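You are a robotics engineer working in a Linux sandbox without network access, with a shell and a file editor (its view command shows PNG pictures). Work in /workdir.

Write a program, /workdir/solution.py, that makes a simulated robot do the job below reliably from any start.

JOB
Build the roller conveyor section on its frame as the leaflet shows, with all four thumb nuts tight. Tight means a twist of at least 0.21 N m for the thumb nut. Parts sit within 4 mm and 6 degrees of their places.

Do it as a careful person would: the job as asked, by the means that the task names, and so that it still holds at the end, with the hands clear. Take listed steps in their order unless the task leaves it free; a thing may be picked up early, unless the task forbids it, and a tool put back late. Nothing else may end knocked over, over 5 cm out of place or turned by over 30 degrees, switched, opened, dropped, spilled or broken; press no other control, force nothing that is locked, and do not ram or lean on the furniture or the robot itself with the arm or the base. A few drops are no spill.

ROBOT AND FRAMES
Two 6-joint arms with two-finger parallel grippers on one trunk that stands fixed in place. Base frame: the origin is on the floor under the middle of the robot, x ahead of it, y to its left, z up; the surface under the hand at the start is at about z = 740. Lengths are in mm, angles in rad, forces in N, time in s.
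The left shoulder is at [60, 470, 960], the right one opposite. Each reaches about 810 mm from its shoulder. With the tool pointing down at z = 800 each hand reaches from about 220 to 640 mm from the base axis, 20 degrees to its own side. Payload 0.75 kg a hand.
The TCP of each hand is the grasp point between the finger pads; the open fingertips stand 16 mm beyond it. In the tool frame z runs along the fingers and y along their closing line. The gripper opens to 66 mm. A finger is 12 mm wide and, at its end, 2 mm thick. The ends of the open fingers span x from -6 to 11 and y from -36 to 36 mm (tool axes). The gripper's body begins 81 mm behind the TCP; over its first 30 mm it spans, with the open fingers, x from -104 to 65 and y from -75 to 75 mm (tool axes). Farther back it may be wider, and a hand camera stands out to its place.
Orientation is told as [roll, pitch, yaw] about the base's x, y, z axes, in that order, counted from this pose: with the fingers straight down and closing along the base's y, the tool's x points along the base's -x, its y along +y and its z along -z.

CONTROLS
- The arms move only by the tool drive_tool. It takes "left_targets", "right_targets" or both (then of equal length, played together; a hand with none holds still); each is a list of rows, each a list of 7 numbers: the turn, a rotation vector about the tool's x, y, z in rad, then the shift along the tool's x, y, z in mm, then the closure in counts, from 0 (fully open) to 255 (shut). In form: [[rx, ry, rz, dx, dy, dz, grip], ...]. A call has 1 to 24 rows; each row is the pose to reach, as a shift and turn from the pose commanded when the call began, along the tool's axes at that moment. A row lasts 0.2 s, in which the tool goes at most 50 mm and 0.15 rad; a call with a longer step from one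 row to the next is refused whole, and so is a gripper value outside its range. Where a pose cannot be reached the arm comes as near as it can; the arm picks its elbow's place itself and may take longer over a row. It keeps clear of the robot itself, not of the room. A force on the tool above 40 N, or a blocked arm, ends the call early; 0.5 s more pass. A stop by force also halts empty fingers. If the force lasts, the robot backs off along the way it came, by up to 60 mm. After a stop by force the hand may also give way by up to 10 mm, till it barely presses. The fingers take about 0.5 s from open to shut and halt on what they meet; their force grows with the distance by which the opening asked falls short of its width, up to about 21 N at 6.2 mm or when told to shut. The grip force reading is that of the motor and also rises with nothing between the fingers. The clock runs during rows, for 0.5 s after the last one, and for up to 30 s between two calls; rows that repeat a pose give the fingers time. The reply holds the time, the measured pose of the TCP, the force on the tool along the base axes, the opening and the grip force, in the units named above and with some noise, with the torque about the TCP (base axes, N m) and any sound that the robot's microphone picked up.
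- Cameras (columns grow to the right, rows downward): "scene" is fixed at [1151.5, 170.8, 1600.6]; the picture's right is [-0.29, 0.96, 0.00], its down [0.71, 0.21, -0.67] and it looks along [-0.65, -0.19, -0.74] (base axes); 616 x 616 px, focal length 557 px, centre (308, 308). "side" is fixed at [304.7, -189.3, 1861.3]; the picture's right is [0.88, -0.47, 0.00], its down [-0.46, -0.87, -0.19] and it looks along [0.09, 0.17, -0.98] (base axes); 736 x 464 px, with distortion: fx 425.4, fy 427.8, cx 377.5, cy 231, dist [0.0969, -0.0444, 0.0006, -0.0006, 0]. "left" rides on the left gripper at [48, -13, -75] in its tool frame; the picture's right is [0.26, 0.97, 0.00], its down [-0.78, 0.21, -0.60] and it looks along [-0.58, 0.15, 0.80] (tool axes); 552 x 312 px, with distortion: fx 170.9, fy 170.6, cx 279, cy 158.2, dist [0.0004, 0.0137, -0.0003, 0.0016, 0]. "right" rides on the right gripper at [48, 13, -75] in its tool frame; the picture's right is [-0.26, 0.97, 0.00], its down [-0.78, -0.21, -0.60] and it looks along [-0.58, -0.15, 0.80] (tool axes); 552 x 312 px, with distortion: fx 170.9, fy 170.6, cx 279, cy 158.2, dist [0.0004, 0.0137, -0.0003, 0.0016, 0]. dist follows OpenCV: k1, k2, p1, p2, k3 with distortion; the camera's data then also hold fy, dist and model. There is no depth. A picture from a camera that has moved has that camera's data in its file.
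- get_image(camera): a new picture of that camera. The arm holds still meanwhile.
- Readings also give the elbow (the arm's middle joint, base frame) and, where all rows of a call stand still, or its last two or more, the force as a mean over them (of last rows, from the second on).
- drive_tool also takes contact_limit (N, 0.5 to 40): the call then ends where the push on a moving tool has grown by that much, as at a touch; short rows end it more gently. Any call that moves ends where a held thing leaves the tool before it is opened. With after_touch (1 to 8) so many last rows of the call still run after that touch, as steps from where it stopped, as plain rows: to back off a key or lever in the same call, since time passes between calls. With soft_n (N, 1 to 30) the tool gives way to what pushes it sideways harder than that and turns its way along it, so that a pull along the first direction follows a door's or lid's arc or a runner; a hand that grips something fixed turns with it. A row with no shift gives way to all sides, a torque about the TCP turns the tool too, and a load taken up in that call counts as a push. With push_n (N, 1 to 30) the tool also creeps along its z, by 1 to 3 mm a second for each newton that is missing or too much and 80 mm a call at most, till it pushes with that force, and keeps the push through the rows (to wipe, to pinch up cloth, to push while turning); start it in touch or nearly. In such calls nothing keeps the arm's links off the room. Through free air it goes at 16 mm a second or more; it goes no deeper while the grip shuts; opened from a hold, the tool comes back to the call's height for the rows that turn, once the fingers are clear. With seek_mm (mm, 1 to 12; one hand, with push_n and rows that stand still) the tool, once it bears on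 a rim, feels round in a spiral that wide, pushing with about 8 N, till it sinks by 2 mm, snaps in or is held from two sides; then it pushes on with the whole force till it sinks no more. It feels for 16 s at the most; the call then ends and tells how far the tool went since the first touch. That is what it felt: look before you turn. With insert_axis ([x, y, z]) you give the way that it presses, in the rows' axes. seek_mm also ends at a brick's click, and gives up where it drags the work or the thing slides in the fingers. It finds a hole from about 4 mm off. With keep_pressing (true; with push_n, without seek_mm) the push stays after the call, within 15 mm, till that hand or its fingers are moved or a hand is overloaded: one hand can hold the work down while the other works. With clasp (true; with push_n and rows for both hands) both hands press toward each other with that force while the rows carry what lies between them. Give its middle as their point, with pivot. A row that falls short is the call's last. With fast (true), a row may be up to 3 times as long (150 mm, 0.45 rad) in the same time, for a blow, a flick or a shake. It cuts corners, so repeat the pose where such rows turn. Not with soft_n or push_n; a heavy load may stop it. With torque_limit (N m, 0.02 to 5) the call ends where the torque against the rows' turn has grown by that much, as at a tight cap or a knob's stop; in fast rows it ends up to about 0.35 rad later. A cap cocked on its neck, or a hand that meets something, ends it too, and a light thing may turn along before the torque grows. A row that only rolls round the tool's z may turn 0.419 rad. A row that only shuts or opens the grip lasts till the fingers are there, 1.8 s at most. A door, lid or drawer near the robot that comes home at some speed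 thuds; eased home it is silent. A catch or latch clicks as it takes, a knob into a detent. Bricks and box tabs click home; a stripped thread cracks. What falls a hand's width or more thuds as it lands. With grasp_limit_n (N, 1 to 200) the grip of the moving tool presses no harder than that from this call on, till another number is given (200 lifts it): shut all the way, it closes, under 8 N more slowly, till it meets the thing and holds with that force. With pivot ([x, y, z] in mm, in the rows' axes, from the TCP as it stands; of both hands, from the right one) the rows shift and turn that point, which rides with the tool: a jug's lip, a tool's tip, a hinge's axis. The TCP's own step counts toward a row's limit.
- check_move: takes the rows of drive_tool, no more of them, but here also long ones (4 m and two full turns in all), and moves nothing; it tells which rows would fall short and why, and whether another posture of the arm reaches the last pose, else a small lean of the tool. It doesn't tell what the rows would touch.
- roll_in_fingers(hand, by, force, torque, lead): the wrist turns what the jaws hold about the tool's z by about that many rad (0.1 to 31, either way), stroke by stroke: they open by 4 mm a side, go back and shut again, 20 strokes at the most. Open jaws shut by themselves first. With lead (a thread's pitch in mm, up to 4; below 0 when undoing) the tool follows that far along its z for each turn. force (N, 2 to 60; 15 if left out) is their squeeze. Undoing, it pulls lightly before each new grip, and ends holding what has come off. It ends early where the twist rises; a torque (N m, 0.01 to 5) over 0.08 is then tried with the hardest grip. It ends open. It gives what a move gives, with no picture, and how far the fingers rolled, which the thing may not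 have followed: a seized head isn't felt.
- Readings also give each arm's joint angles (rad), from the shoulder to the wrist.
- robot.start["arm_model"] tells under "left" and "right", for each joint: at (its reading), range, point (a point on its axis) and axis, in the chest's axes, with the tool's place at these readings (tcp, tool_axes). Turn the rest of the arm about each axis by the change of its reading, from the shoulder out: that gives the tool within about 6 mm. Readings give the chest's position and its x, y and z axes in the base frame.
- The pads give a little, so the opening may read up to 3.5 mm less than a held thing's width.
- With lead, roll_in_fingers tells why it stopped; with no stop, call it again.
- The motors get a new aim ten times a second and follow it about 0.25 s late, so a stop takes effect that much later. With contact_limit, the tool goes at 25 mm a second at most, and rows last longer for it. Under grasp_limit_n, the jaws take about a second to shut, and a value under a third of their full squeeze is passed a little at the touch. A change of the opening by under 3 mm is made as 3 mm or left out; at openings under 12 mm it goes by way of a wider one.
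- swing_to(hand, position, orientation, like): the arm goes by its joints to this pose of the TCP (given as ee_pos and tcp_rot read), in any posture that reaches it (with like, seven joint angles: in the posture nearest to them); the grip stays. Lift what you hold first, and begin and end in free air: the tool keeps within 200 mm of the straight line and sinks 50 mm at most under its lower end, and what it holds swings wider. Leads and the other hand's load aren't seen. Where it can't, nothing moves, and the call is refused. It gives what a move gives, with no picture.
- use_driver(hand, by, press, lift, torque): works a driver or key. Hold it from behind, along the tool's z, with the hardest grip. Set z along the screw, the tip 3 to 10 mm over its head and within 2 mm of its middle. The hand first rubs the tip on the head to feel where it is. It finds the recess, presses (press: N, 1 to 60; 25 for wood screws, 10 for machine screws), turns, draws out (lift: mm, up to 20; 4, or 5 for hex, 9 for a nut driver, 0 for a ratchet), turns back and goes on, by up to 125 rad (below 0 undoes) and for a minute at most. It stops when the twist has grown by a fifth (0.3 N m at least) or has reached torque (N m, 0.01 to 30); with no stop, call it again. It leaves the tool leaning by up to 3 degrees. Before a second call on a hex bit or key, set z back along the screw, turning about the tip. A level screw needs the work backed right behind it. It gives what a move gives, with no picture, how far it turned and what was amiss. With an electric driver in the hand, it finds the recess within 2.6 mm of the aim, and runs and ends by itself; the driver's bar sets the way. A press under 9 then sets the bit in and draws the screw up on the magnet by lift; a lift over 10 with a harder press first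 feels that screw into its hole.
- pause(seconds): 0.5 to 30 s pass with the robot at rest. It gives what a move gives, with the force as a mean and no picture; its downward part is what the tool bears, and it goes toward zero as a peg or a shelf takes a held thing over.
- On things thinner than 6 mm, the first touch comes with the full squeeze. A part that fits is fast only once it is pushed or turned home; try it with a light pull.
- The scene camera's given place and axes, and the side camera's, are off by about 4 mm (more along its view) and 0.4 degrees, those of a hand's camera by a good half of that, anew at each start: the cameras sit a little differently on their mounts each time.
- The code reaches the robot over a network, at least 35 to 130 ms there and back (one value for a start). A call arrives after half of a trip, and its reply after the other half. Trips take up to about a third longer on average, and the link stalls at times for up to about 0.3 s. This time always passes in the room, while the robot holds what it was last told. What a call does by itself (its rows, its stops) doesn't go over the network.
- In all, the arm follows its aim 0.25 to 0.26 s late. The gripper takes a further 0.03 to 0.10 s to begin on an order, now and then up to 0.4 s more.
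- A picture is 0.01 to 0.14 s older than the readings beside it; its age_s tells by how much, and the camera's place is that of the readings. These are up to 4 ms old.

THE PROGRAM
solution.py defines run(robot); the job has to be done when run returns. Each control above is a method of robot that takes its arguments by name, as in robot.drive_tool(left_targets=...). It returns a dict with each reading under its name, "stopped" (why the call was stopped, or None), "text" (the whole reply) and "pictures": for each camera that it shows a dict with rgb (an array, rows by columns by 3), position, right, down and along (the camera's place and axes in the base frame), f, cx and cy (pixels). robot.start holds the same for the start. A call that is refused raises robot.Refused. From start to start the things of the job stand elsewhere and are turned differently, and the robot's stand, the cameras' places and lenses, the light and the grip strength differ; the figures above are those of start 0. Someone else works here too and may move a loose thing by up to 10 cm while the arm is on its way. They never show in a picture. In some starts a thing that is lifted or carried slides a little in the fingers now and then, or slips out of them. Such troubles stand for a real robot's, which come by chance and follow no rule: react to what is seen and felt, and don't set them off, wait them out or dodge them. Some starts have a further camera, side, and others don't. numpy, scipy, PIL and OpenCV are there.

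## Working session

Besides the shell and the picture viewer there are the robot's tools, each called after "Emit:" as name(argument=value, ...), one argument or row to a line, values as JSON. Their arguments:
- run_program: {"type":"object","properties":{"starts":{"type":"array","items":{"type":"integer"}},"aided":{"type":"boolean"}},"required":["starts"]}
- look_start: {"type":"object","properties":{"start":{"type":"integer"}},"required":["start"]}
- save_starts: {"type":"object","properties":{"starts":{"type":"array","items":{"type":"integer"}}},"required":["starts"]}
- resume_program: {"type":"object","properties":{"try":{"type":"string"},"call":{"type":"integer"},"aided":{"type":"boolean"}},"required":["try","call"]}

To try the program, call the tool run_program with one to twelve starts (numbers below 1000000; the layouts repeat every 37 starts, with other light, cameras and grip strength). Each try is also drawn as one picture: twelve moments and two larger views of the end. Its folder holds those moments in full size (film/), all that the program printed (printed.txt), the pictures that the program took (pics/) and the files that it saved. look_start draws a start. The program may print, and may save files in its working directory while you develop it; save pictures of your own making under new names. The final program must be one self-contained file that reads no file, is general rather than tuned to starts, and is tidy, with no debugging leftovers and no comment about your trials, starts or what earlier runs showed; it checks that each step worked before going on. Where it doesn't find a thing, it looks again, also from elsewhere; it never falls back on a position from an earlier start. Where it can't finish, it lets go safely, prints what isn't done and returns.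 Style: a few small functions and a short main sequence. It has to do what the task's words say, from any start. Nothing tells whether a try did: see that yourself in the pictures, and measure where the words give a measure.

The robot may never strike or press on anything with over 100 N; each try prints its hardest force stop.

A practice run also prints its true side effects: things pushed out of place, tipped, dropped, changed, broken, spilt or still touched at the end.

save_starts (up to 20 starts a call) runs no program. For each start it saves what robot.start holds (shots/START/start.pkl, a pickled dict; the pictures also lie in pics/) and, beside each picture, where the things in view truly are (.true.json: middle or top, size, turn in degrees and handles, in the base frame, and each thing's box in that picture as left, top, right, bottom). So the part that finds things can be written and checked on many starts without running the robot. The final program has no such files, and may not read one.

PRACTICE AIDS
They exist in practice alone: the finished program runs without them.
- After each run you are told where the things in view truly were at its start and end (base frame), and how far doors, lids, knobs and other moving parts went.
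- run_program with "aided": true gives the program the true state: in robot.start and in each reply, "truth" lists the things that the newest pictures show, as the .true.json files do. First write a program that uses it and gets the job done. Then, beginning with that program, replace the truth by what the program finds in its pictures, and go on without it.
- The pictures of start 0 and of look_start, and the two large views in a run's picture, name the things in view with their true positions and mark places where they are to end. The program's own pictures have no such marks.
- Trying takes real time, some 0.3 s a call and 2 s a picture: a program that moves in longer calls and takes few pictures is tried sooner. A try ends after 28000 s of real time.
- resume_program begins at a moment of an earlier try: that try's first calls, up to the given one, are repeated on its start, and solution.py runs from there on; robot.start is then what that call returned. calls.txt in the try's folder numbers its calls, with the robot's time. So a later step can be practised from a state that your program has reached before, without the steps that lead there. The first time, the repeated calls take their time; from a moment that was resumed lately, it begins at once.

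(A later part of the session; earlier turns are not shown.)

```bash
cd /workdir && cat src/j_shift.py src/k_fit.py
```

```text
# ---------------------------------------------------------------- sliding the frame

def rail_grip(arm):
    """The tool's pose, in the frame's axes, on its own end of the near rail."""
    return at(-88.5, 169 * arm.side - 3, 45) @ turn(2, -arm.side * np.pi / 2) @ turn(1, -0.38) @ DOWN @ inverse(PAD)


def way_is_clear(cell, goal):
    """Whether the frame can slide straight to a pose without touching anything."""
    sweep = [Fixture(cell.frame.pose + share * (goal - cell.frame.pose), (2 * RAIL_OUTSIDE, 2 * RAIL_END, 2 * RAIL_TOP))
             for share in np.linspace(0.2, 1, 9)]
    margins = [(stand, 5) for stand in cell.stands] + [(part, 18 if isinstance(part, Roller) else 8) for part in cell.loose()]
    return all(frame.distance(thing.rim()).min() > margin for thing, margin in margins for frame in sweep)


def felt_frame(cell, grips):
    """The frame's pose as the two hands on it tell."""
    (left, right), (on_left, on_right) = [arm.pose[:2, 3] for arm in cell.arms], [grip[:2, 3] for grip in grips]
    yaw = wrapped(np.arctan2(*(left - right)[::-1]) - np.arctan2(*(on_left - on_right)[::-1]))
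    return flat(*(left + right) / 2, yaw) @ at(*-(on_left + on_right) / 2)


def move_both(cell, grips, goal, clasp=0.0):
    """Takes both hands straight from the frame's place to a pose of it, at the height of that pose all the way.

    Each aims `clasp` mm nearer the other, so that neither pulls itself off its end of the rail.
    """
    left, right = cell.arms
    start = at(z=goal[2, 3] - TABLE) @ cell.frame.pose
    way = step_between(start, goal)
    count = min(21, 2 + int(np.linalg.norm(way[3:]) / 6))
    poses = [start @ from_step(way * k / count) for k in (*range(count + 1), count)]
    aims = {arm: arm.aims([arm.reach(pose @ at(y=-clasp * arm.side) @ grip) for pose in poses]) for arm, grip in zip(cell.arms, grips)}
    reply = cell.robot.drive_tool(**left.rows(aims[left]), **right.rows(aims[right]))
    for arm in cell.arms:
        arm.arrive(reply, aims[arm][-1])
    cell.set_frame(felt_frame(cell, grips))
    if reply['stopped']:
        cell.ease = min(cell.ease + 4 * ('force' in reply['stopped']), 12)
        raise Trouble(f"the arms were stopped: {reply['stopped']}")


def take_frame(cell):
    """Grips the near rail at both ends. Returns each tool's pose in the frame's axes."""
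    cell.sight_frame(cell.busier_arm, 2)
    for arm in cell.arms:
        arm.rise()
        arm.opening, tool = OPEN, cell.frame.pose @ rail_grip(arm)
        arm.travel(arm.raised(tool, tool[2, 3] + 70))
        cell.look(arm, 6)
    for arm in cell.arms:
        tool = cell.frame.pose @ rail_grip(arm)
        arm.move(tool @ at(z=-25))
        arm.settle(tool @ at(z=-25), 1.0)
        descend(arm, tool)
        arm.settle(tool, 1.0)
        arm.set_fingers(0)
        if not 27 < arm.width < 45:
            raise Trouble('the fingers missed the rail')
    return [inverse(cell.frame.pose) @ arm.pose for arm in cell.arms]


def slide_frame(cell, goal, within):
    """Slides the frame over the table with both hands, to within some mm of a pose."""
    grips, aim = take_frame(cell), at(z=cell.ease) @ goal
    for _ in range(4):
        move_both(cell, grips, aim, 3)
        miss = step_between(cell.frame.pose, goal)
        LOG('slide', goal[:2, 3], miss, [arm.width for arm in cell.arms])
        if np.linalg.norm(miss * [0, 0, 200, 1, 1, 0]) < within:
            break
        aim = aim @ from_step(0.6 * miss)
    move_both(cell, grips, cell.frame.pose)
    for arm in cell.arms:
        let_go(arm, OPEN)
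    cell.sight_frame(cell.arms[0], 12)


# ---------------------------------------------------------------- fitting parts to the frame

TIGHT = 0.21              # N m
LEAD = 1.25 / (2 * np.pi)      # how far a nut advances for each rad
STARTED = 6.4             # how far above its seat a nut is after its first stroke
ON_STUD = 8.7             # how far above its seat a nut reads when it is pressed on the top of its stud
PULLS = (8.0, 14.0)       # how far the hand is told to rise to try a started nut
STROKE = 2.8              # how far the wrist rolls to either side


def over_seat(cell, arm, seat, height):
    return at(z=height) @ cell.frame.pose @ seat @ inverse(arm.grip)


def off_seat(cell, arm, seat):
    """The held part's offset from a seat."""
    return (arm.pose @ arm.grip - cell.frame.pose @ seat)[:3, 3]


def line_up(cell, arm, seat):
    """Brings the held part to just above where it will meet the frame."""
    height = arm.held.entry + 8
    arm.move(over_seat(cell, arm, seat, height + 14), stride=8)
    see_held(cell, arm)
    arm.move(over_seat(cell, arm, seat, height), stride=8)
    arm.settle(over_seat(cell, arm, seat, height), 0.7)
    LOG('line', off_seat(cell, arm, seat), arm.joints[2])


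def lower_into(cell, arm, seat):
    """Lowers the held part by stages and feels round where it catches. Tells whether it went home."""
    entry = arm.held.entry
    line_up(cell, arm, seat)
    for height in np.linspace(entry - 8, -5, int(entry / 10) + 1):
        arm.move(over_seat(cell, arm, seat, height), stride=3, learn=False)
        LOG('lower', height, off_seat(cell, arm, seat))
        if off_seat(cell, arm, seat)[2] > max(height + 6, 2.5):
            arm.seek()
            LOG('seek', off_seat(cell, arm, seat))
            break
    x, y, z = off_seat(cell, arm, seat)
    return np.hypot(x, y) < 5 and z < 3 and holds(arm, arm.held.size[1])


def turned_as_held(cell, arm, seat):
    return seat @ turn(2, yaw_of(inverse(cell.frame.pose @ seat) @ arm.pose @ arm.grip))


def centre_on_nut(cell, arm, seat, height):
    """Brings the open fingers round the nut; if they have risen off it, from above."""
    seat = turned_as_held(cell, arm, seat)
    if off_seat(cell, arm, seat)[2] > height + 9:
        arm.settle(over_seat(cell, arm, seat, height + 22), 0.9)
    arm.settle(over_seat(cell, arm, seat, height), 0.9)


def touch_stud(cell, arm, seat, aim):
    """Lifts the held nut and sets it down aside from its stud's axis by (x, y). Returns its offset from the seat.

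    The hand always comes in from the same side, so that the joints' friction leads it astray alike each time.
    """
    x, y, z = off_seat(cell, arm, seat)
    run_up, high = aim - 6 * arm.chain(arm.joints)[0][:2, 1], max(z, 16)
    way = [at(x, y, z), at(x, y, high), at(*run_up, high), at(*run_up, high), at(*(run_up + aim) / 2, high)]
    path = [arm.reach(shift @ over_seat(cell, arm, seat, 0)) for shift in way + [at(*aim, z) for z in (16, 13, 10, 7, 4, 2, 2)]]
    arm.play(arm.aims(path[1:], path[0]))
    LOG('touch', aim, off_seat(cell, arm, seat))
    return off_seat(cell, arm, seat)


def gauge_nut(cell, arm, seat, aim):
    """The camera tells in which direction the held nut is, and a touch on the stud how far. Returns how the touch strayed."""
    touch, nut = touch_stud(cell, arm, seat, aim), arm.pose @ arm.grip
    sight = (nut @ at(z=7.5) - arm.eye(arm.pose))[:3, 3]
    arm.grip = inverse(arm.pose) @ at(*sight / sight[2] * (ON_STUD - touch[2])) @ nut
    return touch[:2] - aim


def check_grip(arm, within):
    if np.linalg.norm(step_between(grip_of(arm.held), arm.grip) * [40, 40, 0, 1, 1, 0.6]) > within:
        raise Trouble('the thumb nut has slid too far in the fingers')


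def pull(arm, height):
    """Tries to raise the hand, and comes back. Returns how far it fell short and the downward force that it felt."""
    low, high = arm.pose, at(z=height) @ arm.pose
    arm.move(high, stride=2, learn=False)
    felt = np.array([high[2, 3] - arm.pose[2, 3], arm.burden])
    LOG('pull', felt[0], felt[1], (arm.pose - high)[:2, 3])
    arm.move(low, stride=2, learn=False)
    return felt


def catches_thread(cell, arm, seat, friction):
    """Turns the pressed nut by a stroke. Tells whether the thread holds it; till it is lifted off, it counts as started."""
    before = off_seat(cell, arm, seat)
    arm.held.seat = arm.held.bound_for
    if arm.roll(STROKE - arm.wrist):
        raise Trouble('the hand was disturbed as it started a thumb nut')
    LOG('catch', before, off_seat(cell, arm, seat))
    return any((pull(arm, height) > [2.2, friction + 5]).any() for height in PULLS)


def set_on_stud(cell, arm, seat):
    """Feels the stud's top with the held nut, tries the likeliest places till it sinks, and starts it. Tells whether it did."""
    arm.roll(-STROKE - arm.wrist)
    seat = turned_as_held(cell, arm, seat)
    line_up(cell, arm, seat)
    check_grip(arm, 8)
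    drift = np.mean([gauge_nut(cell, arm, seat, aside * arm.pose[:2, 1]) for aside in (5.5, -5.5)], 0)
    LOG('gauged', step_between(grip_of(arm.held), arm.grip), arm.pose[:2, 0], drift)
    check_grip(arm, 4)
    LOG('free')
    friction = pull(arm, PULLS[0])[1]
    spots, top = grid(steps(5, 0.5), steps(5, 0.5)), ON_STUD
    chance = np.exp(-(spots ** 2).sum(1) / 6)
    for _ in range(16):
        spot = spots[chance.argmax()]
        touch = touch_stud(cell, arm, seat, spot - drift)
        if abs(touch[2] - top) > 1.3:
            return touch[2] < top and catches_thread(cell, arm, seat, friction)
        chance *= 1 - 0.9 * np.exp(-((spots - touch[:2]) ** 2).sum(1) / 1.5)
        drift += 0.3 * (touch[:2] - spot)
        top += 0.3 * (touch[2] - top)
    return False


def take_anew(cell, arm, seat):
    """Opens the fingers, rolls the hand back and takes the nut again. Where the stud has drawn the hand tells where the frame is."""
    nut = arm.held
    arm.grip = grip_of(nut)
    cell.set_frame(at(*0.6 * off_seat(cell, arm, seat)[:2]) @ cell.frame.pose)
    arm.relax()
    arm.set_fingers(nut.size[1] + 12)
    arm.roll(-STROKE - arm.wrist)
    centre_on_nut(cell, arm, seat, nut.seat[2, 3] - seat[2, 3])
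    arm.set_fingers(0)
    if not holds(arm, nut.size[1]):
        raise Trouble('a thumb nut does not sit straight on its stud')


def turn_nut(arm, seat, angle, **options):
    """Turns the held nut on and keeps count of its height. Tells whether the twist stopped the hand."""
    nut, start = arm.held, arm.wrist
    stopped = arm.roll(angle, **options)
    nut.seat = at(z=max(nut.seat[2, 3] - seat[2, 3] - LEAD * (arm.wrist - start), 0)) @ seat
    if stopped and 'torque' not in stopped or not holds(arm, nut.size[1]):
        raise Trouble('the hand was disturbed as it turned a thumb nut')
    return bool(stopped)


def run_down(cell, arm, seat):
    """Spins the started nut, stroke by stroke, till it is nearly on the bar. Returns the twist that reads when it runs free."""
    idle = [0.0]
    while (free := (arm.held.seat[2, 3] - seat[2, 3]) / LEAD - 1) > 0.2:
        take_anew(cell, arm, seat)
        if turn_nut(arm, seat, min(free, 2 * STROKE), torque_limit=0.15):
            break
        idle.append(arm.twist)
        LOG('stroke', arm.held.seat[2, 3] - seat[2, 3], arm.twist, arm.width, off_seat(cell, arm, seat))
    return np.median(idle)


def is_tight(twists):
    """Single readings are noisy and a weak grip slips early, so the more readings agree, the less margin is asked."""
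    return any(len(twists) > count and np.median(twists[-count:]) > margin * TIGHT
               for count, margin in ((3, 1.6), (6, 1.4), (10, 1.25), (25, 1.05)))


def tighten(cell, arm, seat):
    """Runs the held nut down, then turns it on by ever smaller steps till the twist is well over what is asked."""
    nut, idle, twists = arm.held, run_down(cell, arm, seat), [0.0]
    while not is_tight(twists):
        if len(twists) > 90:
            raise Trouble('a thumb nut does not get tight')
        if arm.wrist > STROKE - 0.1 or arm.width < nut.size[1] - 3:
            take_anew(cell, arm, seat)
        turn_nut(arm, seat, np.clip(0.6 * (1.6 * TIGHT - twists[-1]), 0.04, 0.2))
        twists.append(arm.twist - idle)
    LOG('tighten', ' '.join('%.2f' % twist for twist in twists), '|', idle, arm.wrist, arm.width)
    nut.seat, nut.needs_turning = seat, False


def put_in_frame(cell, arm, seat):
    """Puts the held part into its seat; where it catches, lifts it and lines it up anew."""
    part = arm.held
    part.bound_for = at(z=STARTED * part.needs_turning) @ seat
    for _ in range(4):
        spin = best_spin(cell, arm, part, cell.frame.pose @ seat, arm.grip)[1]
        if spin is None:
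            raise Trouble(f'the {part.name} sits too far askew in the fingers')
        carry(cell, arm, arm.raised(over_seat(cell, arm, seat @ spin, 0), TABLE + seat[2, 3] + part.pinch + part.entry + 45))
        if (set_on_stud if part.needs_turning else lower_into)(cell, arm, seat @ spin):
            part.seat = part.bound_for
            return
        arm.move(at(z=part.entry + 15 - off_seat(cell, arm, seat)[2]) @ arm.pose, stride=5, learn=False)
        part.seat = None
        cell.sight_frame(arm, 4)
    raise Trouble(f'the {part.name} does not go into its place')


def leave_in_frame(cell, arm):
    """Lets go of a part and looks whether it lies in its seat."""
    part = arm.held
    let_go(arm, best_opening(cell, arm, part, arm.pose))
    arm.opening = OPEN
    if not cell.check_seats([part]):
        raise Trouble(f'the {part.name} does not lie in its place')
```

```bash
cd /workdir && cat src/l_job.py src/m_main.py; cat exp1.py shim.py release.py rep.sh
```

```text
# ---------------------------------------------------------------- the job

EASY, AWKWARD = 4, 12     # costs of a carry


def slot(number):
    return at(0, SLOTS[number - 1], 40)


# What goes where, in the leaflet's order; a roller for a far slot may change hands in a nearer one.
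STEPS = ([(SteelRoller, 'slot 5', slot(5), slot(3))] + [(SteelRoller, f'slot {k}', slot(k), None) for k in (3, 2, 1)]
         + [(BrakeRoller, 'slot 6', slot(6), slot(4)), (BrakeRoller, 'slot 4', slot(4), None)]
         + [(EndStop, 'its channel', at(0, CHANNEL, 51), None)]
         + [(Bar, name, at(x, 0, 56) @ turn(2, np.pi / 2), None) for name, x in (('the near rail', -STUD_X), ('the far rail', STUD_X))]
         + [(Nut, f'the stud at {x:+.0f}, {y:+.0f}', at(x, y, 72.5), None)
            for x, y in grid([-STUD_X, STUD_X], [-STUD_Y, STUD_Y])[[0, 2, 1, 3]]])


def occupant(cell, seat):
    return next((part for part in cell.parts if part.seat is not None and np.allclose(part.seat[:2], seat[:2])), None)


def nut_is_ready(cell, nut, arm):
    """Whether a nut lies clear of where the frame will go, and handy for an arm."""
    return arm.side * nut.place[1] > 300 and best_spin(cell, arm, nut, nut.pose, grip_of(nut))[0] < 3


def nut_places(cell, nut, arm):
    """Bare places for a nut: the best ones beside an arm, and the best ones between the arms."""
    inland = cv2.erode(cell.bare.reshape(-1, 141).astype(np.uint8), np.ones((7, 7)), borderValue=0).ravel() > 0
    spots = cell.CHART[inland] + [0, 0, nut.rest]
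    room = np.min([thing.distance(spots) for thing in cell.things if thing is not nut], 0)
    stretches = [np.hypot(*(spots - other.shoulder[:3, 3]).T[:2]) for other in cell.arms]
    beside = abs(stretches[cell.arms.index(arm)] - 380) / 5 + abs(spots[:, 1]) / 20 + 1000 * (arm.side * spots[:, 1] < 330)
    between = np.max(stretches, 0) / 5
    return [[at(*spot) for spot in spots[np.argsort(cost - np.minimum(room, 70))[:3]]] for cost in (beside, between)]


def ready_nuts(cell, due):
    """Lays each nut beside the arm that will fit it. Till they are due, those behind the frame may stay."""
    hands = [cell.arms[int(seat[1, 3] < 0)] for kind, _, seat, _ in STEPS if kind is Nut and not occupant(cell, seat)]
    nuts = sorted(cell.loose(Nut), key=lambda nut: nut.place[1])
    for nut, arm in sorted(zip(nuts, sorted(hands, key=lambda arm: arm.side)), key=lambda pair: -pair[0].place[1] * pair[1].side):
        if (due or nut.place[0] < cell.home[0, 3] + RAIL_OUTSIDE + 20) and not nut_is_ready(cell, nut, arm):
            beside, between = nut_places(cell, nut, arm)
            if not move_part(cell, nut, beside, 8):
                if arm.side * nut.place[1] < 0:
                    move_part(cell, nut, between)
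                move_part(cell, nut, beside)


def plan_fit(cell, part, seat, station):
    """The best way to carry a part to a seat if the frame stood at a station: cost, arm and grip."""
    pose = cell.frame.pose
    cell.set_frame(station)
    plan = plan_carry(cell, part, part.pose, station @ seat, isinstance(part, Nut))
    cell.set_frame(pose)
    return plan


def best_station(cell, part, seat):
    """The cost of fitting a part, and where the frame should stand for it; None if it may stay."""
    best = plan_fit(cell, part, seat, cell.frame.pose)[0], None
    if best[0] > EASY:
        x = max(cell.table_edge + RAIL_INSIDE + 10, 385)
        clear = [y for y in steps(120, 6) if way_is_clear(cell, flat(x, y, 0))]
        for y in {min(clear, key=lambda y: abs(y - wish)) for wish in (0, -45, 45, -90, 90) if clear}:
            cost = plan_fit(cell, part, seat, flat(x, y, 0))[0] + 1.5 + abs(y) / 90
            if cost < best[0]:
                best = cost, flat(x, y, 0)
    return best


def make_room(cell, part):
    """Moves the roller that crowds another to an empty cradle."""
    crowding = [other for other in cell.loose(Roller) if other is not part and other.distance(part.place[None])[0] < 45]
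    empty = [pose for pose in cell.cradles if all(other.distance(pose[None, :3, 3])[0] > 15 for other in cell.loose())]
    empty = [pose for pose in empty if part.distance(pose[None, :3, 3])[0] > 60]
    if crowding and empty:
        move_part(cell, min(crowding, key=lambda other: other.place[0]), sorted(empty, key=lambda pose: pose[0, 3]))


def drag_clear(cell, part, seat, dearest):
    """Drags a bar away from the frame if from there it can be fitted at a bearable cost."""
    pose, rim, best = part.pose, part.rim(), (dearest, None)
    others = [thing for thing in cell.things if thing is not part]
    margins = [min(thing.distance(rim).min() - 1, 15) for thing in others]
    for shift in grid([-50, 0, 50, 100], np.sign((part.place - cell.frame.place)[1]) * np.array([30, 60, 90, 125]), [0]):
        sweep = np.vstack([rim + share * shift for share in np.linspace(0.2, 1, 5)])
        if part.place[0] + shift[0] > cell.table_edge + 110 and all(
                thing.distance(sweep).min() > margin for thing, margin in zip(others, margins)):
            part.pose = at(*shift) @ pose
            best = min(best, (best_station(cell, part, seat)[0] + abs(shift).sum() / 60, at(*shift)), key=lambda way: way[0])
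    part.pose = pose
    if best[1] is not None:
        drag(cell, part, best[1])


def choose_part(cell, kind, seat):
    """The loose part of a kind that is nearest to a seat; of the bars, another one if that is hard to get at."""
    parts = sorted(cell.loose(kind), key=lambda part: part.distance((cell.frame.pose @ seat)[None, :3, 3])[0]
                   + 1000 * (kind is Nut and part.place[1] * seat[1, 3] < 0))
    return min(parts, key=lambda part: max(best_station(cell, part, seat)[0], AWKWARD)) if kind is Bar else parts[0]


def fit_part(cell, kind, seat, halfway):
    """Brings a part of a kind to a seat, sliding the frame nearer first if that helps."""
    part = occupant(cell, seat) or halfway is not None and occupant(cell, halfway) or choose_part(cell, kind, seat)
    cost, station = best_station(cell, part, seat)
    if cost > AWKWARD and part.seat is None:
        if halfway is not None:
            return fit_part(cell, kind, halfway, None)
        if isinstance(part, Roller):
            make_room(cell, part)
        elif isinstance(part, Bar):
            drag_clear(cell, part, seat, cost - 6)
        cost, station = best_station(cell, part, seat)
    if station is not None:
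        slide_frame(cell, station, 2)
    cost, arm, grip = plan_fit(cell, part, seat, cell.frame.pose)
    if not arm:
        raise Trouble(f'no arm can bring the {part.name} to its place')
    LOG('FIT', part.name, seat[:2, 3], arm.name, '%.1f' % cost, np.degrees(np.arcsin(grip[2, 0])), grip[:3, 3])
    if part is occupant(cell, seat):
        take(cell, arm, part, grip)
    else:
        pick(cell, arm, part, grip)
        put_in_frame(cell, arm, seat)
    if part.needs_turning:
        tighten(cell, arm, seat)
    leave_in_frame(cell, arm)


def left_to_do(cell):
    return [step for step in STEPS if not occupant(cell, step[2]) or occupant(cell, step[2]).needs_turning]


def build(cell):
    while left_to_do(cell):
        kind, _, seat, halfway = left_to_do(cell)[0]
        ready_nuts(cell, kind is Nut)
        fit_part(cell, kind, seat, halfway)
        CHECKPOINT(cell)
    put_frame_back(cell)
    if not cell.check_seats(cell.parts):
        raise Trouble('a part has left its place')


def frame_is_away(cell):
    return cell.home is not None and bool(np.linalg.norm(cell.frame.place - cell.home[:3, 3]) > 20)


def put_frame_back(cell):
    if frame_is_away(cell):
        slide_frame(cell, cell.home, 3)


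def give_back(cell, arm):
    """Takes the held part back to where it came from."""
    pose, seat, _ = arm.held.origin
    if seat is None:
        put_down(cell, arm, pose)
    else:
        put_in_frame(cell, arm, seat)
        leave_in_frame(cell, arm)


def lower_back(cell, arm):
    """For a part that sits too badly to be placed: the hand returns to where it took it and lowers it gently."""
    _, arm.held.seat, tool = arm.held.origin
    carry(cell, arm, arm.raised(tool, tool[2, 3] + 50))
    arm.move(tool, stride=5, learn=False)
    let_go(arm, arm.held.size[1] + PLAYS[1])


def free_hands(cell):
    """Puts back or lets go of whatever the hands hold, and moves them out of the way."""
    for arm in cell.arms:
        part = arm.held
        if part and part.seat is None:
            if not holds(arm, part.size[1]):
                part.seat = part.bound_for
            elif not attempt(cell, lambda _: give_back(cell, arm)) and arm.held:
                lower_back(cell, arm)
        if arm.held or arm.opening == 0:
            let_go(arm, min(arm.width + 12, OPEN))
    for arm in cell.arms:
        arm.park()


def attempt(cell, *actions):
    """Does one thing after another. Tells whether all went well."""
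    try:
        for action in actions:
            action(cell)
    except (Trouble, cell.robot.Refused) as trouble:
        print('Setback:', trouble)
        LOG('TROUBLE', trouble)
        return False
    return True


def run(robot):
    finish(Cell(robot))


def finish(cell):
    setbacks = collections.Counter()
    while not attempt(cell, free_hands, Cell.explore, build, free_hands):
        setbacks[len(left_to_do(cell))] += 1
        if max(setbacks.values()) == 5:
            attempt(cell, free_hands, put_frame_back)
            attempt(cell, free_hands)
            undone = [f'{kind.name} to {place}' for kind, place, _, _ in left_to_do(cell)]
            print('Not done:', '; '.join(undone + ['frame to where it stood'] * frame_is_away(cell)))
            return
from hooks import *
RESUME=None; STOP=False
def run(robot):
    robot=Spy(robot); log=open('log.txt','w')
    def fmt(v):
        if isinstance(v,(float,np.floating)): return '%.2f'%v
        if isinstance(v,(tuple,list)): return '('+' '.join(map(fmt,v))+')'
        if isinstance(v,np.ndarray) and v.shape in((2,),(3,)): return str(v.round(1))
        if isinstance(v,np.ndarray) and v.shape==(6,): return str((v*[57.3,57.3,57.3,1,1,1]).round(1))
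        return str(v)
    conv.LOG=lambda *a: print(robot.n,*map(fmt,a),file=log,flush=True); robot.log=conv.LOG
    conv.CHECKPOINT=lambda cell: dump(cell,'s%d.pkl'%robot.n)
    if STOP:
        osl=conv.slide_frame
        def sl(*a):
            osl(*a); raise SystemExit
        conv.slide_frame=sl
    film=Film(robot); t=time.process_time()
    try:
        if RESUME:
            def miss(f):
                c,n=pickle.load(open('/workdir/runs/'+f,'rb'))
                return sum(abs(np.delete(robot.start[a.name+'_joint angles'],2)-a.joints).sum() for a in c.arms)
            cell=restore(robot,'/workdir/runs/'+min(RESUME,key=miss))
            for p in cell.parts: p.__dict__.setdefault('bound_for',None)
            if not attempt(cell,build,free_hands): conv.finish(cell)
        else: conv.run(robot)
    except SystemExit: pass
    finally: film.flush(); print('calls',robot.n,'cpu %.0f'%(time.process_time()-t))
import sys
sys.path.insert(0,'/workdir')
from exp1 import run
"""dev: builds the self-contained solution.py from src"""
import re,glob,sys
s=''.join(open(f).read() for f in sorted(glob.glob('/workdir/src/[a-y]_*.py')))
s=s.replace("LOG = CHECKPOINT = lambda *values: None\n\n\n","")
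s=re.sub(r"\n +else:\n +LOG\([^\n]*\)(?=\n\n)","",s)
s=re.sub(r"\n +(LOG|CHECKPOINT)\([^\n]*\)(?=\n)","",s)
s=s.replace("def run(robot):\n    finish(Cell(robot))\n\n\ndef finish(cell):\n","def run(robot):\n    cell = Cell(robot)\n")
s=re.sub(r"\n+(# -{20,} [^\n]*)\n+",r"\n\n\n\1\n\n",s)
s=re.sub(r"\n{4,}","\n\n\n",s)
assert 'LOG' not in s and 'CHECKPOINT' not in s
compile(s,'solution.py','exec')
open(sys.argv[1] if len(sys.argv)>1 else '/workdir/solution.py','w').write(s)
#!/bin/bash
# dev: short report of a batch
for d in /workdir/runs/$1_*; do echo == $(basename $d) $(tail -1 $d/printed.txt); grep -e TROUBLE -e unsettled -e SOUND -e seek -e STOP $d/log.txt | grep -v 'sank and bears' | cut -c1-120 | head -${2:-10}
python3 - $d/log.txt <<'P'
import sys,re
n=0;out=[]
for l in open(sys.argv[1]):
    w=l.split()
    if len(w)<2: continue
    if w[1]=='touch': n+=1
    if w[1]=='catch':
        v=[float(x) for x in re.findall(r'-?\d+\.\d*',l)]; out.append('t%d %.1f>%.1f'%(n,v[2],v[5])); n=0
    if w[1]=='pull': out.append('p'+w[2][:-1])
    if w[1]=='leaflet' and not out: out.append(' '.join(w[1:]))
    if w[1]=='round': out.append('round')
    if w[1]=='tighten':
        i=w.index('|'); t=[float(x) for x in w[2:i]]; out.append('n%d %.2f+%s w%s;'%(len(t),max(sum(t[k:k+3])/3 for k in range(len(t))),w[i+1],w[i+3][:4]))
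print('  ',' '.join(out))
P
done; date
```

```bash
cd /workdir && cat src/d_things.py src/e_find.py
```

```text
# ---------------------------------------------------------------- the things and their shapes

# The frame's own axes: x across it and away from the robot, y towards slot 1, z up from the table.
RAIL_TOP, RAIL_END, RAIL_INSIDE, RAIL_OUTSIDE = 48.0, 170.0, 72.0, 105.0
SLOTS = 135.0 - 50 * np.arange(6)
STUD_X, STUD_Y, STUD_TOP = 89.0, 110.0, 74.0
CHANNEL = -152.0
CROSS_MEMBERS = [(138, 166), (-4, 24), (-166, -138)]


def segment(start, end, count):
    """Edge points along a line, each with the edge's direction."""
    start, span = np.array(start, float), np.subtract(end, start, dtype=float)
    shares = (np.arange(count)[:, None] + 0.5) / count
    return np.c_[start + shares * span, np.tile(span / np.linalg.norm(span), (count, 1))]


def circle(centre, axis, radius, count):
    angles = np.arange(count) * 2 * np.pi / count
    u, v = np.eye(3)[(axis + 1) % 3], np.eye(3)[(axis + 2) % 3]
    cosine, sine = np.cos(angles)[:, None], np.sin(angles)[:, None]
    return np.c_[centre + radius * (cosine * u + sine * v), cosine * v - sine * u]


def flanks(start, end, radius, eye, count):
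    """The two lines that bound a cylinder as seen from the eye."""
    line = segment(start, end, count)
    axis, to_eye = line[0, 3:], eye - np.array(start)
    to_eye = to_eye - axis * (to_eye @ axis)
    distance = max(np.linalg.norm(to_eye), radius + 1)
    lean, to_eye = radius / distance, to_eye / distance
    return np.vstack([line + np.r_[radius * (lean * to_eye + k * np.sqrt(1 - lean ** 2) * np.cross(axis, to_eye)), 0, 0, 0]
                      for k in (-1, 1)])


def box(xs, ys, zs):
    return np.sort(np.array([xs, ys, zs], float)).T


class Thing:
    """A rigid thing: its pose, the boxes that fill it, and the edges that it shows."""
    boxes = np.zeros((0, 2, 3))

    def __init__(self, pose):
        self.pose = pose

    @property
    def place(self):
        return self.pose[:3, 3]

    def hides(self, points, eye, inset=0.15):
        """Which points, in the thing's own axes, it hides from the eye."""
        sight = (eye - points)[:, None] + 1e-9
        first = (self.boxes[:, 0] + inset - points[:, None]) / sight
        second = (self.boxes[:, 1] - inset - points[:, None]) / sight
        enter, leave = np.minimum(first, second).max(2), np.maximum(first, second).min(2)
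        return ((enter < leave) & (leave > 0) & (enter < 1)).any(1)

    def distance(self, points):
        """How far points in the base frame are from the thing."""
        local = apply(inverse(self.pose), points)[:, None]
        beyond = np.maximum(self.boxes[:, 0] - local, local - self.boxes[:, 1])
        return (np.linalg.norm(np.maximum(beyond, 0), axis=2) + np.minimum(beyond.max(2), 0)).min(1)

    def rim(self):
        """Points all round the thing, halfway up."""
        (x0, y0, z0), (x1, y1, z1) = self.boxes[0]
        xs, ys, zs = np.linspace(x0, x1, 30), np.linspace(y0, y1, 10), [(z0 + z1) / 2]
        return apply(self.pose, np.vstack([grid(xs, [y0, y1], zs), grid([x0, x1], ys, zs)]))

    def edges_in(self, view, others):
        """The function that gives the edges left in sight when the thing has a pose in the camera's axes."""
        def edges_at(pose):
            edges = self.edges(inverse(pose)[:3, 3])
            for other in others:
                if other is not self and len(edges):
                    to_other = inverse(other.pose) @ view.pose
                    edges = edges[~other.hides(apply(to_other @ pose, edges[:, :3]), to_other[:3, 3], -1)]
            return edges
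        return edges_at


def frame_shape():
    edges, boxes = [], []
    top, wall, under = RAIL_TOP, 84.2, 34.7
    lands = np.r_[RAIL_END, np.c_[SLOTS + 6.4, SLOTS - 6.4].ravel(), -RAIL_END]
    for s in (-1, 1):
        inside, outside = s * RAIL_INSIDE, s * RAIL_OUTSIDE
        edges += [segment([outside, -RAIL_END, z], [outside, RAIL_END, z], n) for z, n in ((top, 60), (under, 40))]
        edges += [segment([inside, a, 4], [inside, b, 4], 11) for a, b in ((-130, -10), (30, 130))]
        edges += [segment([inside + s, y, top], [s * wall - s, y, top], 3) for y in lands[1:-1]]
        edges += [segment([s * wall, y - 4, top], [s * wall, y + 4, top], 2) for y in SLOTS]
        for a, b in zip(lands[::2], lands[1::2]):
            edges.append(segment([inside, a - 2, top], [inside, max(b, -136) + 2, top], 7 if b > CHANNEL else 2))
            boxes.append(box([inside, s * wall + s], [a, b], [4, top]))
        boxes += [box([inside, s * wall], [-RAIL_END, RAIL_END], [4, 36]),
                  box([s * wall, outside], [-RAIL_END, RAIL_END], [under, top])]
        for k in (-1, 1):
            y = k * RAIL_END
            edges += [segment([inside + s, y, top], [outside - s, y, top], 10),
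                      segment([inside, y, 8], [inside, y, top - 2], 8),
                      segment([outside, y, under + 1], [outside, y, top - 1], 3)]
            boxes += [box([s * 63, inside], [CHANNEL + k * 5.8, CHANNEL + k * 8.8], [7, top]),
                      box(s * STUD_X + np.array([-2.8, 2.8]), k * STUD_Y + np.array([-2.8, 2.8]), [top, STUD_TOP])]
    for a, b in CROSS_MEMBERS:
        edges += [segment([-62, y, 6.9], [62, y, 6.9], 24) for y in (a, b)]
        boxes.append(box([-RAIL_INSIDE, RAIL_INSIDE], [a, b], [4, 6.9]))
    return np.vstack(edges), np.array(boxes)


class Frame(Thing):
    straight_edges, boxes = frame_shape()

    def edges(self, eye):
        studs = [flanks([x, y, RAIL_TOP + 3], [x, y, STUD_TOP - 3], 3.9, eye, 8)
                 for x, y in grid([-STUD_X, STUD_X], [-STUD_Y, STUD_Y])]
        edges = np.vstack([self.straight_edges] + studs)
        return edges[~self.hides(edges[:, :3], eye)]

    @staticmethod
    def marks(_):
        rails = grid([-95, 95], np.linspace(-160, 160, 17), [RAIL_TOP])
        members = grid(np.linspace(-40, 40, 5), np.mean(CROSS_MEMBERS, 1), [7])
        windows = grid([-30, 0, 30], [-100, -70, -40, 55, 80, 105], [0])
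        return [(rails, is_steel), (members, is_steel), (windows, is_table)]


class Fixture(Thing):
    """Something that the hands only have to keep away from."""

    def __init__(self, pose, size):
        super().__init__(pose)
        self.boxes = np.array([[-np.array(size) / 2, np.array(size) / 2]])


class Leaflet(Thing):
    """The card that leans back on its easel. Its origin is the middle of its lower edge, and x points behind it."""
    half_width, slope = 210.0, 0.58
    boxes = np.array([box([0.58 * z, 193], [-210, 210], [z, z + 26.5]) for z in np.arange(0, 265, 26.5)])

    def front(self, height):
        """The least x that it reaches at a height."""
        return apply(self.pose, grid([self.slope * (height - TABLE)], [-self.half_width, self.half_width], [0]))[:, 0].min()


def box_edges(size, gap):
    """The twelve edges of a box, left off within `gap` of its corners."""
    edges = []
    for axis, (a, b) in itertools.product(range(3), grid([-0.5, 0.5], [-0.5, 0.5])):
        if size[axis] > 2 * gap:
            middle = np.roll([0, a, b], axis) * size
            span = np.eye(3)[axis] * (size[axis] / 2 - gap)
            edges.append(segment(middle - span, middle + span, int(np.sqrt(size[axis]) * 2)))
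    return np.vstack(edges)


def contrast(first, second):
    return (first - second) / (first + second + 20)


def is_table(r, g, b):
    return contrast(b, r) > 0.25


def is_steel(r, g, b):
    return (abs(contrast(r, b)) < 0.2) & (abs(contrast(r, g)) < 0.1) & (g > 70)


def is_pin(r, g, b):
    return (abs(contrast(r, b)) < 0.25) & (r > 60)


def is_brass(r, g, b):
    """Yellowish; brown in the shade, and nearly white where it mirrors a lamp."""
    return (contrast(r, b) > 0.1) & (r > 85) | (contrast(r, b) > 0.33) | (r > 160)


class Part(Thing):
    """A part to be fitted. It has its origin in its middle, and the fingers close along its y axis."""
    size = None
    rest = None           # height of its middle where it lies ready
    leeway = 0.8          # doubt about its place, in mm, that a good sighting may leave
    pinch = None          # height at which the pads take it, above its middle
    offsets = [(0, 0)]    # how far along it and further up they may take it instead
    steepest = 35         # how far the hand may lean along it, in degrees
    entry = None          # how far above its seat it first meets the frame
    stand = None          # size of the stand that it lies ready on
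    needs_turning = False
    spins = [np.eye(4), turn(2, np.pi)]       # turns that leave it looking the same

    def __init__(self, pose):
        super().__init__(pose)
        self.boxes = np.array([[-self.size / 2, self.size / 2]])
        self.seat = None      # its pose in the frame's axes once it lies there
        self.origin = None    # its pose and seat and the tool's pose when it was last picked up
        self.bound_for = None      # the seat that it is being put into
        self.quality = self.doubt = 0.0

    def spine(self):
        reach = (self.size[0] - self.size[1]) / 2
        return apply(self.pose, grid(np.linspace(-reach, reach, 1 + int(reach / 5)), [0], [0]))

    @classmethod
    def footprint(cls, x, y):
        """Weights for a map of its colour, seen from above: plus on the part, minus beside it and past its ends."""
        (length, width), x, y = cls.size[:2] / 2, abs(x), abs(y)
        inside = (x < length - 3) & (y < cls.core)
        beside = (x < length) & (abs(y - width - 10) < 4)
        beyond = (abs(x - length - 7) < 4) & (y < cls.core)
        return inside / inside.sum() - 0.5 * beside / beside.sum() - 0.25 * beyond / beyond.sum()


class Roller(Part):
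    size = np.array([138.0, 30, 30])
    rest, heights, core = 21.0, [21], 9
    pinch, offsets, entry = -2, [(0, 0), (-12, 0), (-12, 3), (-24, 3)], 23
    stand = (120, 46, 3)
    spins = [spin @ turn(0, roll) for spin in Part.spins for roll in np.radians(np.arange(-30, 31, 3))]

    def edges(self, eye):
        sides = flanks([-62, 0, 0], [62, 0, 0], 15, eye, 20)
        edges = [sides[np.linalg.norm(sides[:, :3] - eye, axis=1) < self.sides_show]]
        for s in (-1, 1):
            rim = circle([s * 66.5, 0, 0], 0, 15, 48)
            pin = np.vstack([flanks([s * 72, 0, 0], [s * 80, 0, 0], 3.1, eye, 5), circle([s * 81, 0, 0], 0, 3.1, 8)])
            if s * eye[0] < 69:
                share = (s * 69 - pin[:, :1]) / (eye[0] - pin[:, :1])
                pin = pin[np.linalg.norm(pin[:, 1:3] + share * (eye[1:] - pin[:, 1:3]), axis=1) > 16]
            edges += [rim[rim[:, 1:3] @ eye[1:] > 9 * np.linalg.norm(eye[1:])], pin]
        return np.vstack(edges)

    def marks(self, eye):
        facing = np.r_[0, eye[1:]] / np.linalg.norm(eye[1:])
        pins = grid([x for x in (-79, -77, -75, 75, 77, 79) if np.sign(x) * eye[0] > 69 - 0.4 * eye @ facing], [0], [0])
        body = [(segment([-55, 0, 0], [55, 0, 0], 23)[:, :3] + 15 * facing, self.colour)]
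        return body + [(pins.reshape(-1, 3) + 3 * facing, is_pin)] * (self.seat is None)

    def distance(self, points):
        local = apply(inverse(self.pose), points)
        beyond = np.c_[abs(local[:, 0]) - 69, np.hypot(local[:, 1], local[:, 2]) - 15]
        return np.linalg.norm(np.maximum(beyond, 0), axis=1) + np.minimum(beyond.max(1), 0)


class SteelRoller(Roller):
    name, count = 'steel roller', 4
    sides_show = 105      # from farther off, its mirror finish blends with the table
    colour = staticmethod(is_steel)


class BrakeRoller(Roller):
    name, count = 'brake roller', 2
    sides_show = np.inf

    @staticmethod
    def colour(r, g, b):
        return (contrast(r, g) > 0.3) & (contrast(g, b) < 0.2)


class EndStop(Part):
    name, count = 'end stop', 1
    size = np.array([141.0, 6, 88])
    rest, heights, core, leeway = 49.0, [35, 60, 86], 2.5, 2.0
    pinch, steepest, entry, stand = 30, 25, 41, (80, 34, 24)
    outline = np.vstack([box_edges(size, 8)] + [segment([x, -2, 44], [x, 2, 44], 3) for x in (-70.5, 70.5)])

    @staticmethod
    def colour(r, g, b):
        return (contrast(r, g) > 0.1) & (contrast(r, b) > 0.3) & (g > 1.25 * b)

    def edges(self, eye):
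        edges = self.outline[self.outline[:, 2] + self.place[2] > TABLE + 19]
        return edges[~self.hides(edges[:, :3], eye)]

    def marks(self, eye):
        return [(grid(np.linspace(-60, 60, 9), [3 * np.sign(eye[1])], [5, 20, 35]), self.colour)]


class Bar(Part):
    name, count = 'guide bar', 2
    size = np.array([300.0, 30, 16])
    rest, heights, core = 8.0, [3, 14], 11
    pinch, offsets, steepest, entry = 4, [(0, 0), (-12, 0), (-24, 0), (-36, 0)], 40, 26
    outline = np.vstack([box_edges(size, 2)] + [circle([x, 0, 8], 2, 5, 16) for x in (-STUD_Y, STUD_Y)])

    @staticmethod
    def colour(r, g, b):
        return (contrast(g, b) > 0.12) & (contrast(r, g) < 0.18) & (g > 60)

    def edges(self, eye):
        return self.outline[~self.hides(self.outline[:, :3], eye)]

    def marks(self, eye):
        return [(grid(np.linspace(-140, 140, 15), [-9, 9], [8]), self.colour)]


class Nut(Part):
    name, count = 'thumb nut', 4
    size = np.array([30.0, 30, 17])
    rest, heights = 8.5, [16]
    pinch, offsets, steepest, entry = 3.5, [(-3.5, 0)], 50, 10
    needs_turning = True
    spins = [turn(2, yaw) for yaw in np.arange(24) * np.pi / 12]

    @staticmethod
    def colour(r, g, b):
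        return (abs(contrast(r, b)) < 0.25) & (g < 145)

    @classmethod
    def footprint(cls, x, y):
        inside, around = abs(np.hypot(x, y) - 11) < 2, abs(np.hypot(x, y) - 22) < 3
        return inside / inside.sum() - 0.75 * around / around.sum()

    def edges(self, eye):
        return np.vstack([circle([0, 0, 7.5], 2, 7, 32), circle([0, 0, 7.5], 2, 4, 16), circle([0, 0, 7], 2, 14.4, 24)])

    def marks(self, eye):
        return [(circle([0, 0, 8], 2, 10.5, 12)[:, :3], self.colour), (circle([0, 0, 7.5], 2, 5.5, 12)[:, :3], is_brass)]

    def distance(self, points):
        local = apply(inverse(self.pose), points)
        beyond = np.c_[abs(local[:, 2]) - 8.5, np.hypot(local[:, 0], local[:, 1]) - 15]
        return np.linalg.norm(np.maximum(beyond, 0), axis=1) + np.minimum(beyond.max(1), 0)


KINDS = [SteelRoller, BrakeRoller, EndStop, Bar, Nut]

# A finger's cross-sections: z, least and greatest x, and its inner and outer face beyond half the opening.
FINGER = np.array([[-70, -32, 20.5, 6, 26], [-64, -30, 22, 6, 25], [-56, -27, 27.5, 5.5, 25], [-48, -24, 28.5, 5, 25],
                   [-38, -20, 21.5, 4, 22.5], [-20, -13, 15.5, 2.8, 16.5], [0, -6, 12, 1.5, 8], [16, -1.3, 8, 0.2, 2]])


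def finger_section(z, opening):
    low, high, inner, outer = (np.interp(z, FINGER[:, 0], column) for column in FINGER.T[1:])
    return grid([low, high], [opening / 2 + inner, opening / 2 + outer], [z])


class Hand(Thing):
    """A hand that holds a part, as far as it hides things from the other hand's camera."""
    boxes = np.array([box([-10, 14], [-27, 27], [-10, 16]), box([-22, 23], [-39, 39], [-40, -10]),
                      box([-32, 29], [-42, 42], [-70, -40]), box([-104, 65], [-75, 75], [-250, -70])])


def hand_points(opening, side):
    """Points on the outside of a hand, in the tool's axes."""
    finger = np.vstack([finger_section(z, opening) for z in (16, 12, 8, 4, 0, -4, -8, -13, -19, -26, -35, -45, -55, -65)])
    finger = np.vstack([finger, (finger[1::4] + finger[3::4]) / 2])
    body = [grid(np.linspace(-33, 22, 6), np.linspace(-75, 75, 21), [-70]),
            grid([-33, 22], [-75, -50, 50, 75], [-90, -110]), grid([37, 48, 60], np.linspace(-25, 0, 5) * side, [-63, -88]),
            grid([-104, -88, -72, -56], np.linspace(-35, 35, 9), [-81]), grid([-104, 50], [-45, 0, 45], [-130, -170])]
    return np.vstack([finger, finger * [1, -1, 1]] + body)


def mask_fingers(view, tool, opening):
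    levels, mask = FINGER[:, 0], np.zeros(view.usable.shape, np.uint8)
    for upper, lower, s in ((a, b, s) for a, b in zip(levels, levels[1:]) for s in (-1, 1)):
        corners = np.vstack([finger_section(z, opening) for z in (upper, lower)]) * [1, s, 1]
        cv2.fillConvexPoly(mask, cv2.convexHull(view.project(apply(tool, corners)).clip(-9999, 9999).astype(np.int32)), 1)
    view.usable *= cv2.dilate(mask, np.ones((9, 9))) == 0


# ---------------------------------------------------------------- finding things

def poses_around(pose, xs, ys, yaws):
    """The pose, shifted along its own x and y and turned about its z in all the given ways."""
    shifts = grid(xs, ys, [0]) @ pose[:3, :3].T
    poses = np.repeat([pose @ turn(2, yaw) for yaw in yaws], len(shifts), axis=0)
    poses[:, :3, 3] += np.tile(shifts, (len(yaws), 1))
    return poses


def steps(reach, stride):
    return stride * np.arange(-round(reach / stride), round(reach / stride) + 1)


def in_sight(view, points, others):
    """Which points none of some things hides."""
    hidden = [other.hides(apply(inverse(other.pose), points), apply(inverse(other.pose), view.pose[:3, 3])) for other in others]
    return ~np.any([np.zeros(len(points), bool)] + hidden, 0)


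def colour_share(view, points, colour, others):
    """Of the points that are in sight, the share that has a colour; and the share that is in sight."""
    if not len(points):
        return 1.0, 0.0
    pixels = view.project(points)
    seen = view.sees(pixels) & in_sight(view, points, others)
    return (colour(*sample(view.rgb, pixels[None])[0].T)[seen].mean() if seen.any() else 1.0), seen.mean()


def candidates(view, kind):
    """Parts of a kind that the picture's colours suggest on the table top, the likeliest first."""
    cell, eye = (2.0 if kind is Nut else 3.0), view.pose[:3, 3]
    xs, ys = np.meshgrid(eye[0] + steps(450, cell), eye[1] + steps(450, cell), indexing='ij')
    coloured, chart, seen = view.coloured(kind.colour), 1, True
    for height in kind.heights:
        pixels = view.project(np.dstack([xs, ys, np.full_like(xs, TABLE + height)]))
        chart, seen = np.minimum(chart, sample(coloured, pixels)), seen & view.sees(pixels)
    chart = np.where(seen, chart, 0.4).astype(np.float32)
    u, v = np.meshgrid(*[steps(kind.size[0] / 2 + 14, cell)] * 2, indexing='ij')
    yaws = [0] if kind is Nut else np.linspace(0, np.pi, int(kind.size[0] / 4.6), endpoint=False)
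    scores = np.array([cv2.filter2D(chart, -1, kind.footprint(u * np.cos(a) + v * np.sin(a), v * np.cos(a) - u * np.sin(a)))
                       for a in yaws])
    best, found = scores.max(0), []
    peaks = np.argwhere((best > 0.6) & (best == cv2.dilate(best, np.ones((7, 7)))))
    for i, j in sorted(peaks, key=lambda peak: -best[tuple(peak)])[:200]:
        part = kind(flat(xs[i, j], ys[i, j], yaws[scores[:, i, j].argmax()], TABLE + kind.rest))
        if all(other.distance(part.place[None])[0] > 8 for other in found):
            found.append(part)
    return found


def refit(view, part, others, search=0, spread=(1e-3, 1e-3, 0.1, 5, 5, 0.5)):
    """Fits a part to the picture within `search` mm of where it is thought to be. Tells how well it shows, 0 to 1."""
    others = [other for other in others if other is not part]
    seen, edges_at = inverse(view.pose) @ part.pose, part.edges_in(view, others)
    if search and len(edges_at(seen)):
        yaws = [0] if isinstance(part, Nut) else steps(search, 1.5) * 1.5 / part.size[0]
        poses = poses_around(seen, steps(search, 1.5), steps(search, 1.5), yaws)
        seen = view.best_match(poses, edges_at(seen), 0.6, part.marks(inverse(seen)[:3, 3]))
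    seen, information, share, _ = view.fit(seen, edges_at, spread, (2.5, 2, 1.5, 1.5))
    part.pose = view.pose @ seen
    part.doubt = np.sqrt(np.diag(np.linalg.inv(information))[3:5].max())
    marks = [colour_share(view, apply(part.pose, points), colour, others) for points, colour in part.marks(inverse(seen)[:3, 3])]
    return share * np.prod([mark[0] for mark in marks]) * (marks[0][1] > 0.25)


def on_table(view, part, frame):
    """Whether the table top shows around both ends of a part, and the part does not reach into the frame."""
    ends = [colour_share(view, apply(part.pose, circle([x, 0, -part.rest], 2, 30, 16)[:, :3]), is_table, [frame, part])
            for x in (-part.size[0] / 2, part.size[0] / 2)]
    return all(share > 0.25 for share, _ in ends) and frame.distance(part.spine()).min() > 8


def parts_in(view, kind, frame):
    """The loose parts of a kind that a picture shows, each with the quality of its sighting."""
    found = [part for part in candidates(view, kind) if on_table(view, part, frame)][:kind.count + 4]
    for part in found:
        part.quality = refit(view, part, [frame], 9) * on_table(view, part, frame) / (1 + (part.doubt / part.leeway) ** 4)
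    return [part for part in found if part.quality > 0.3]
```

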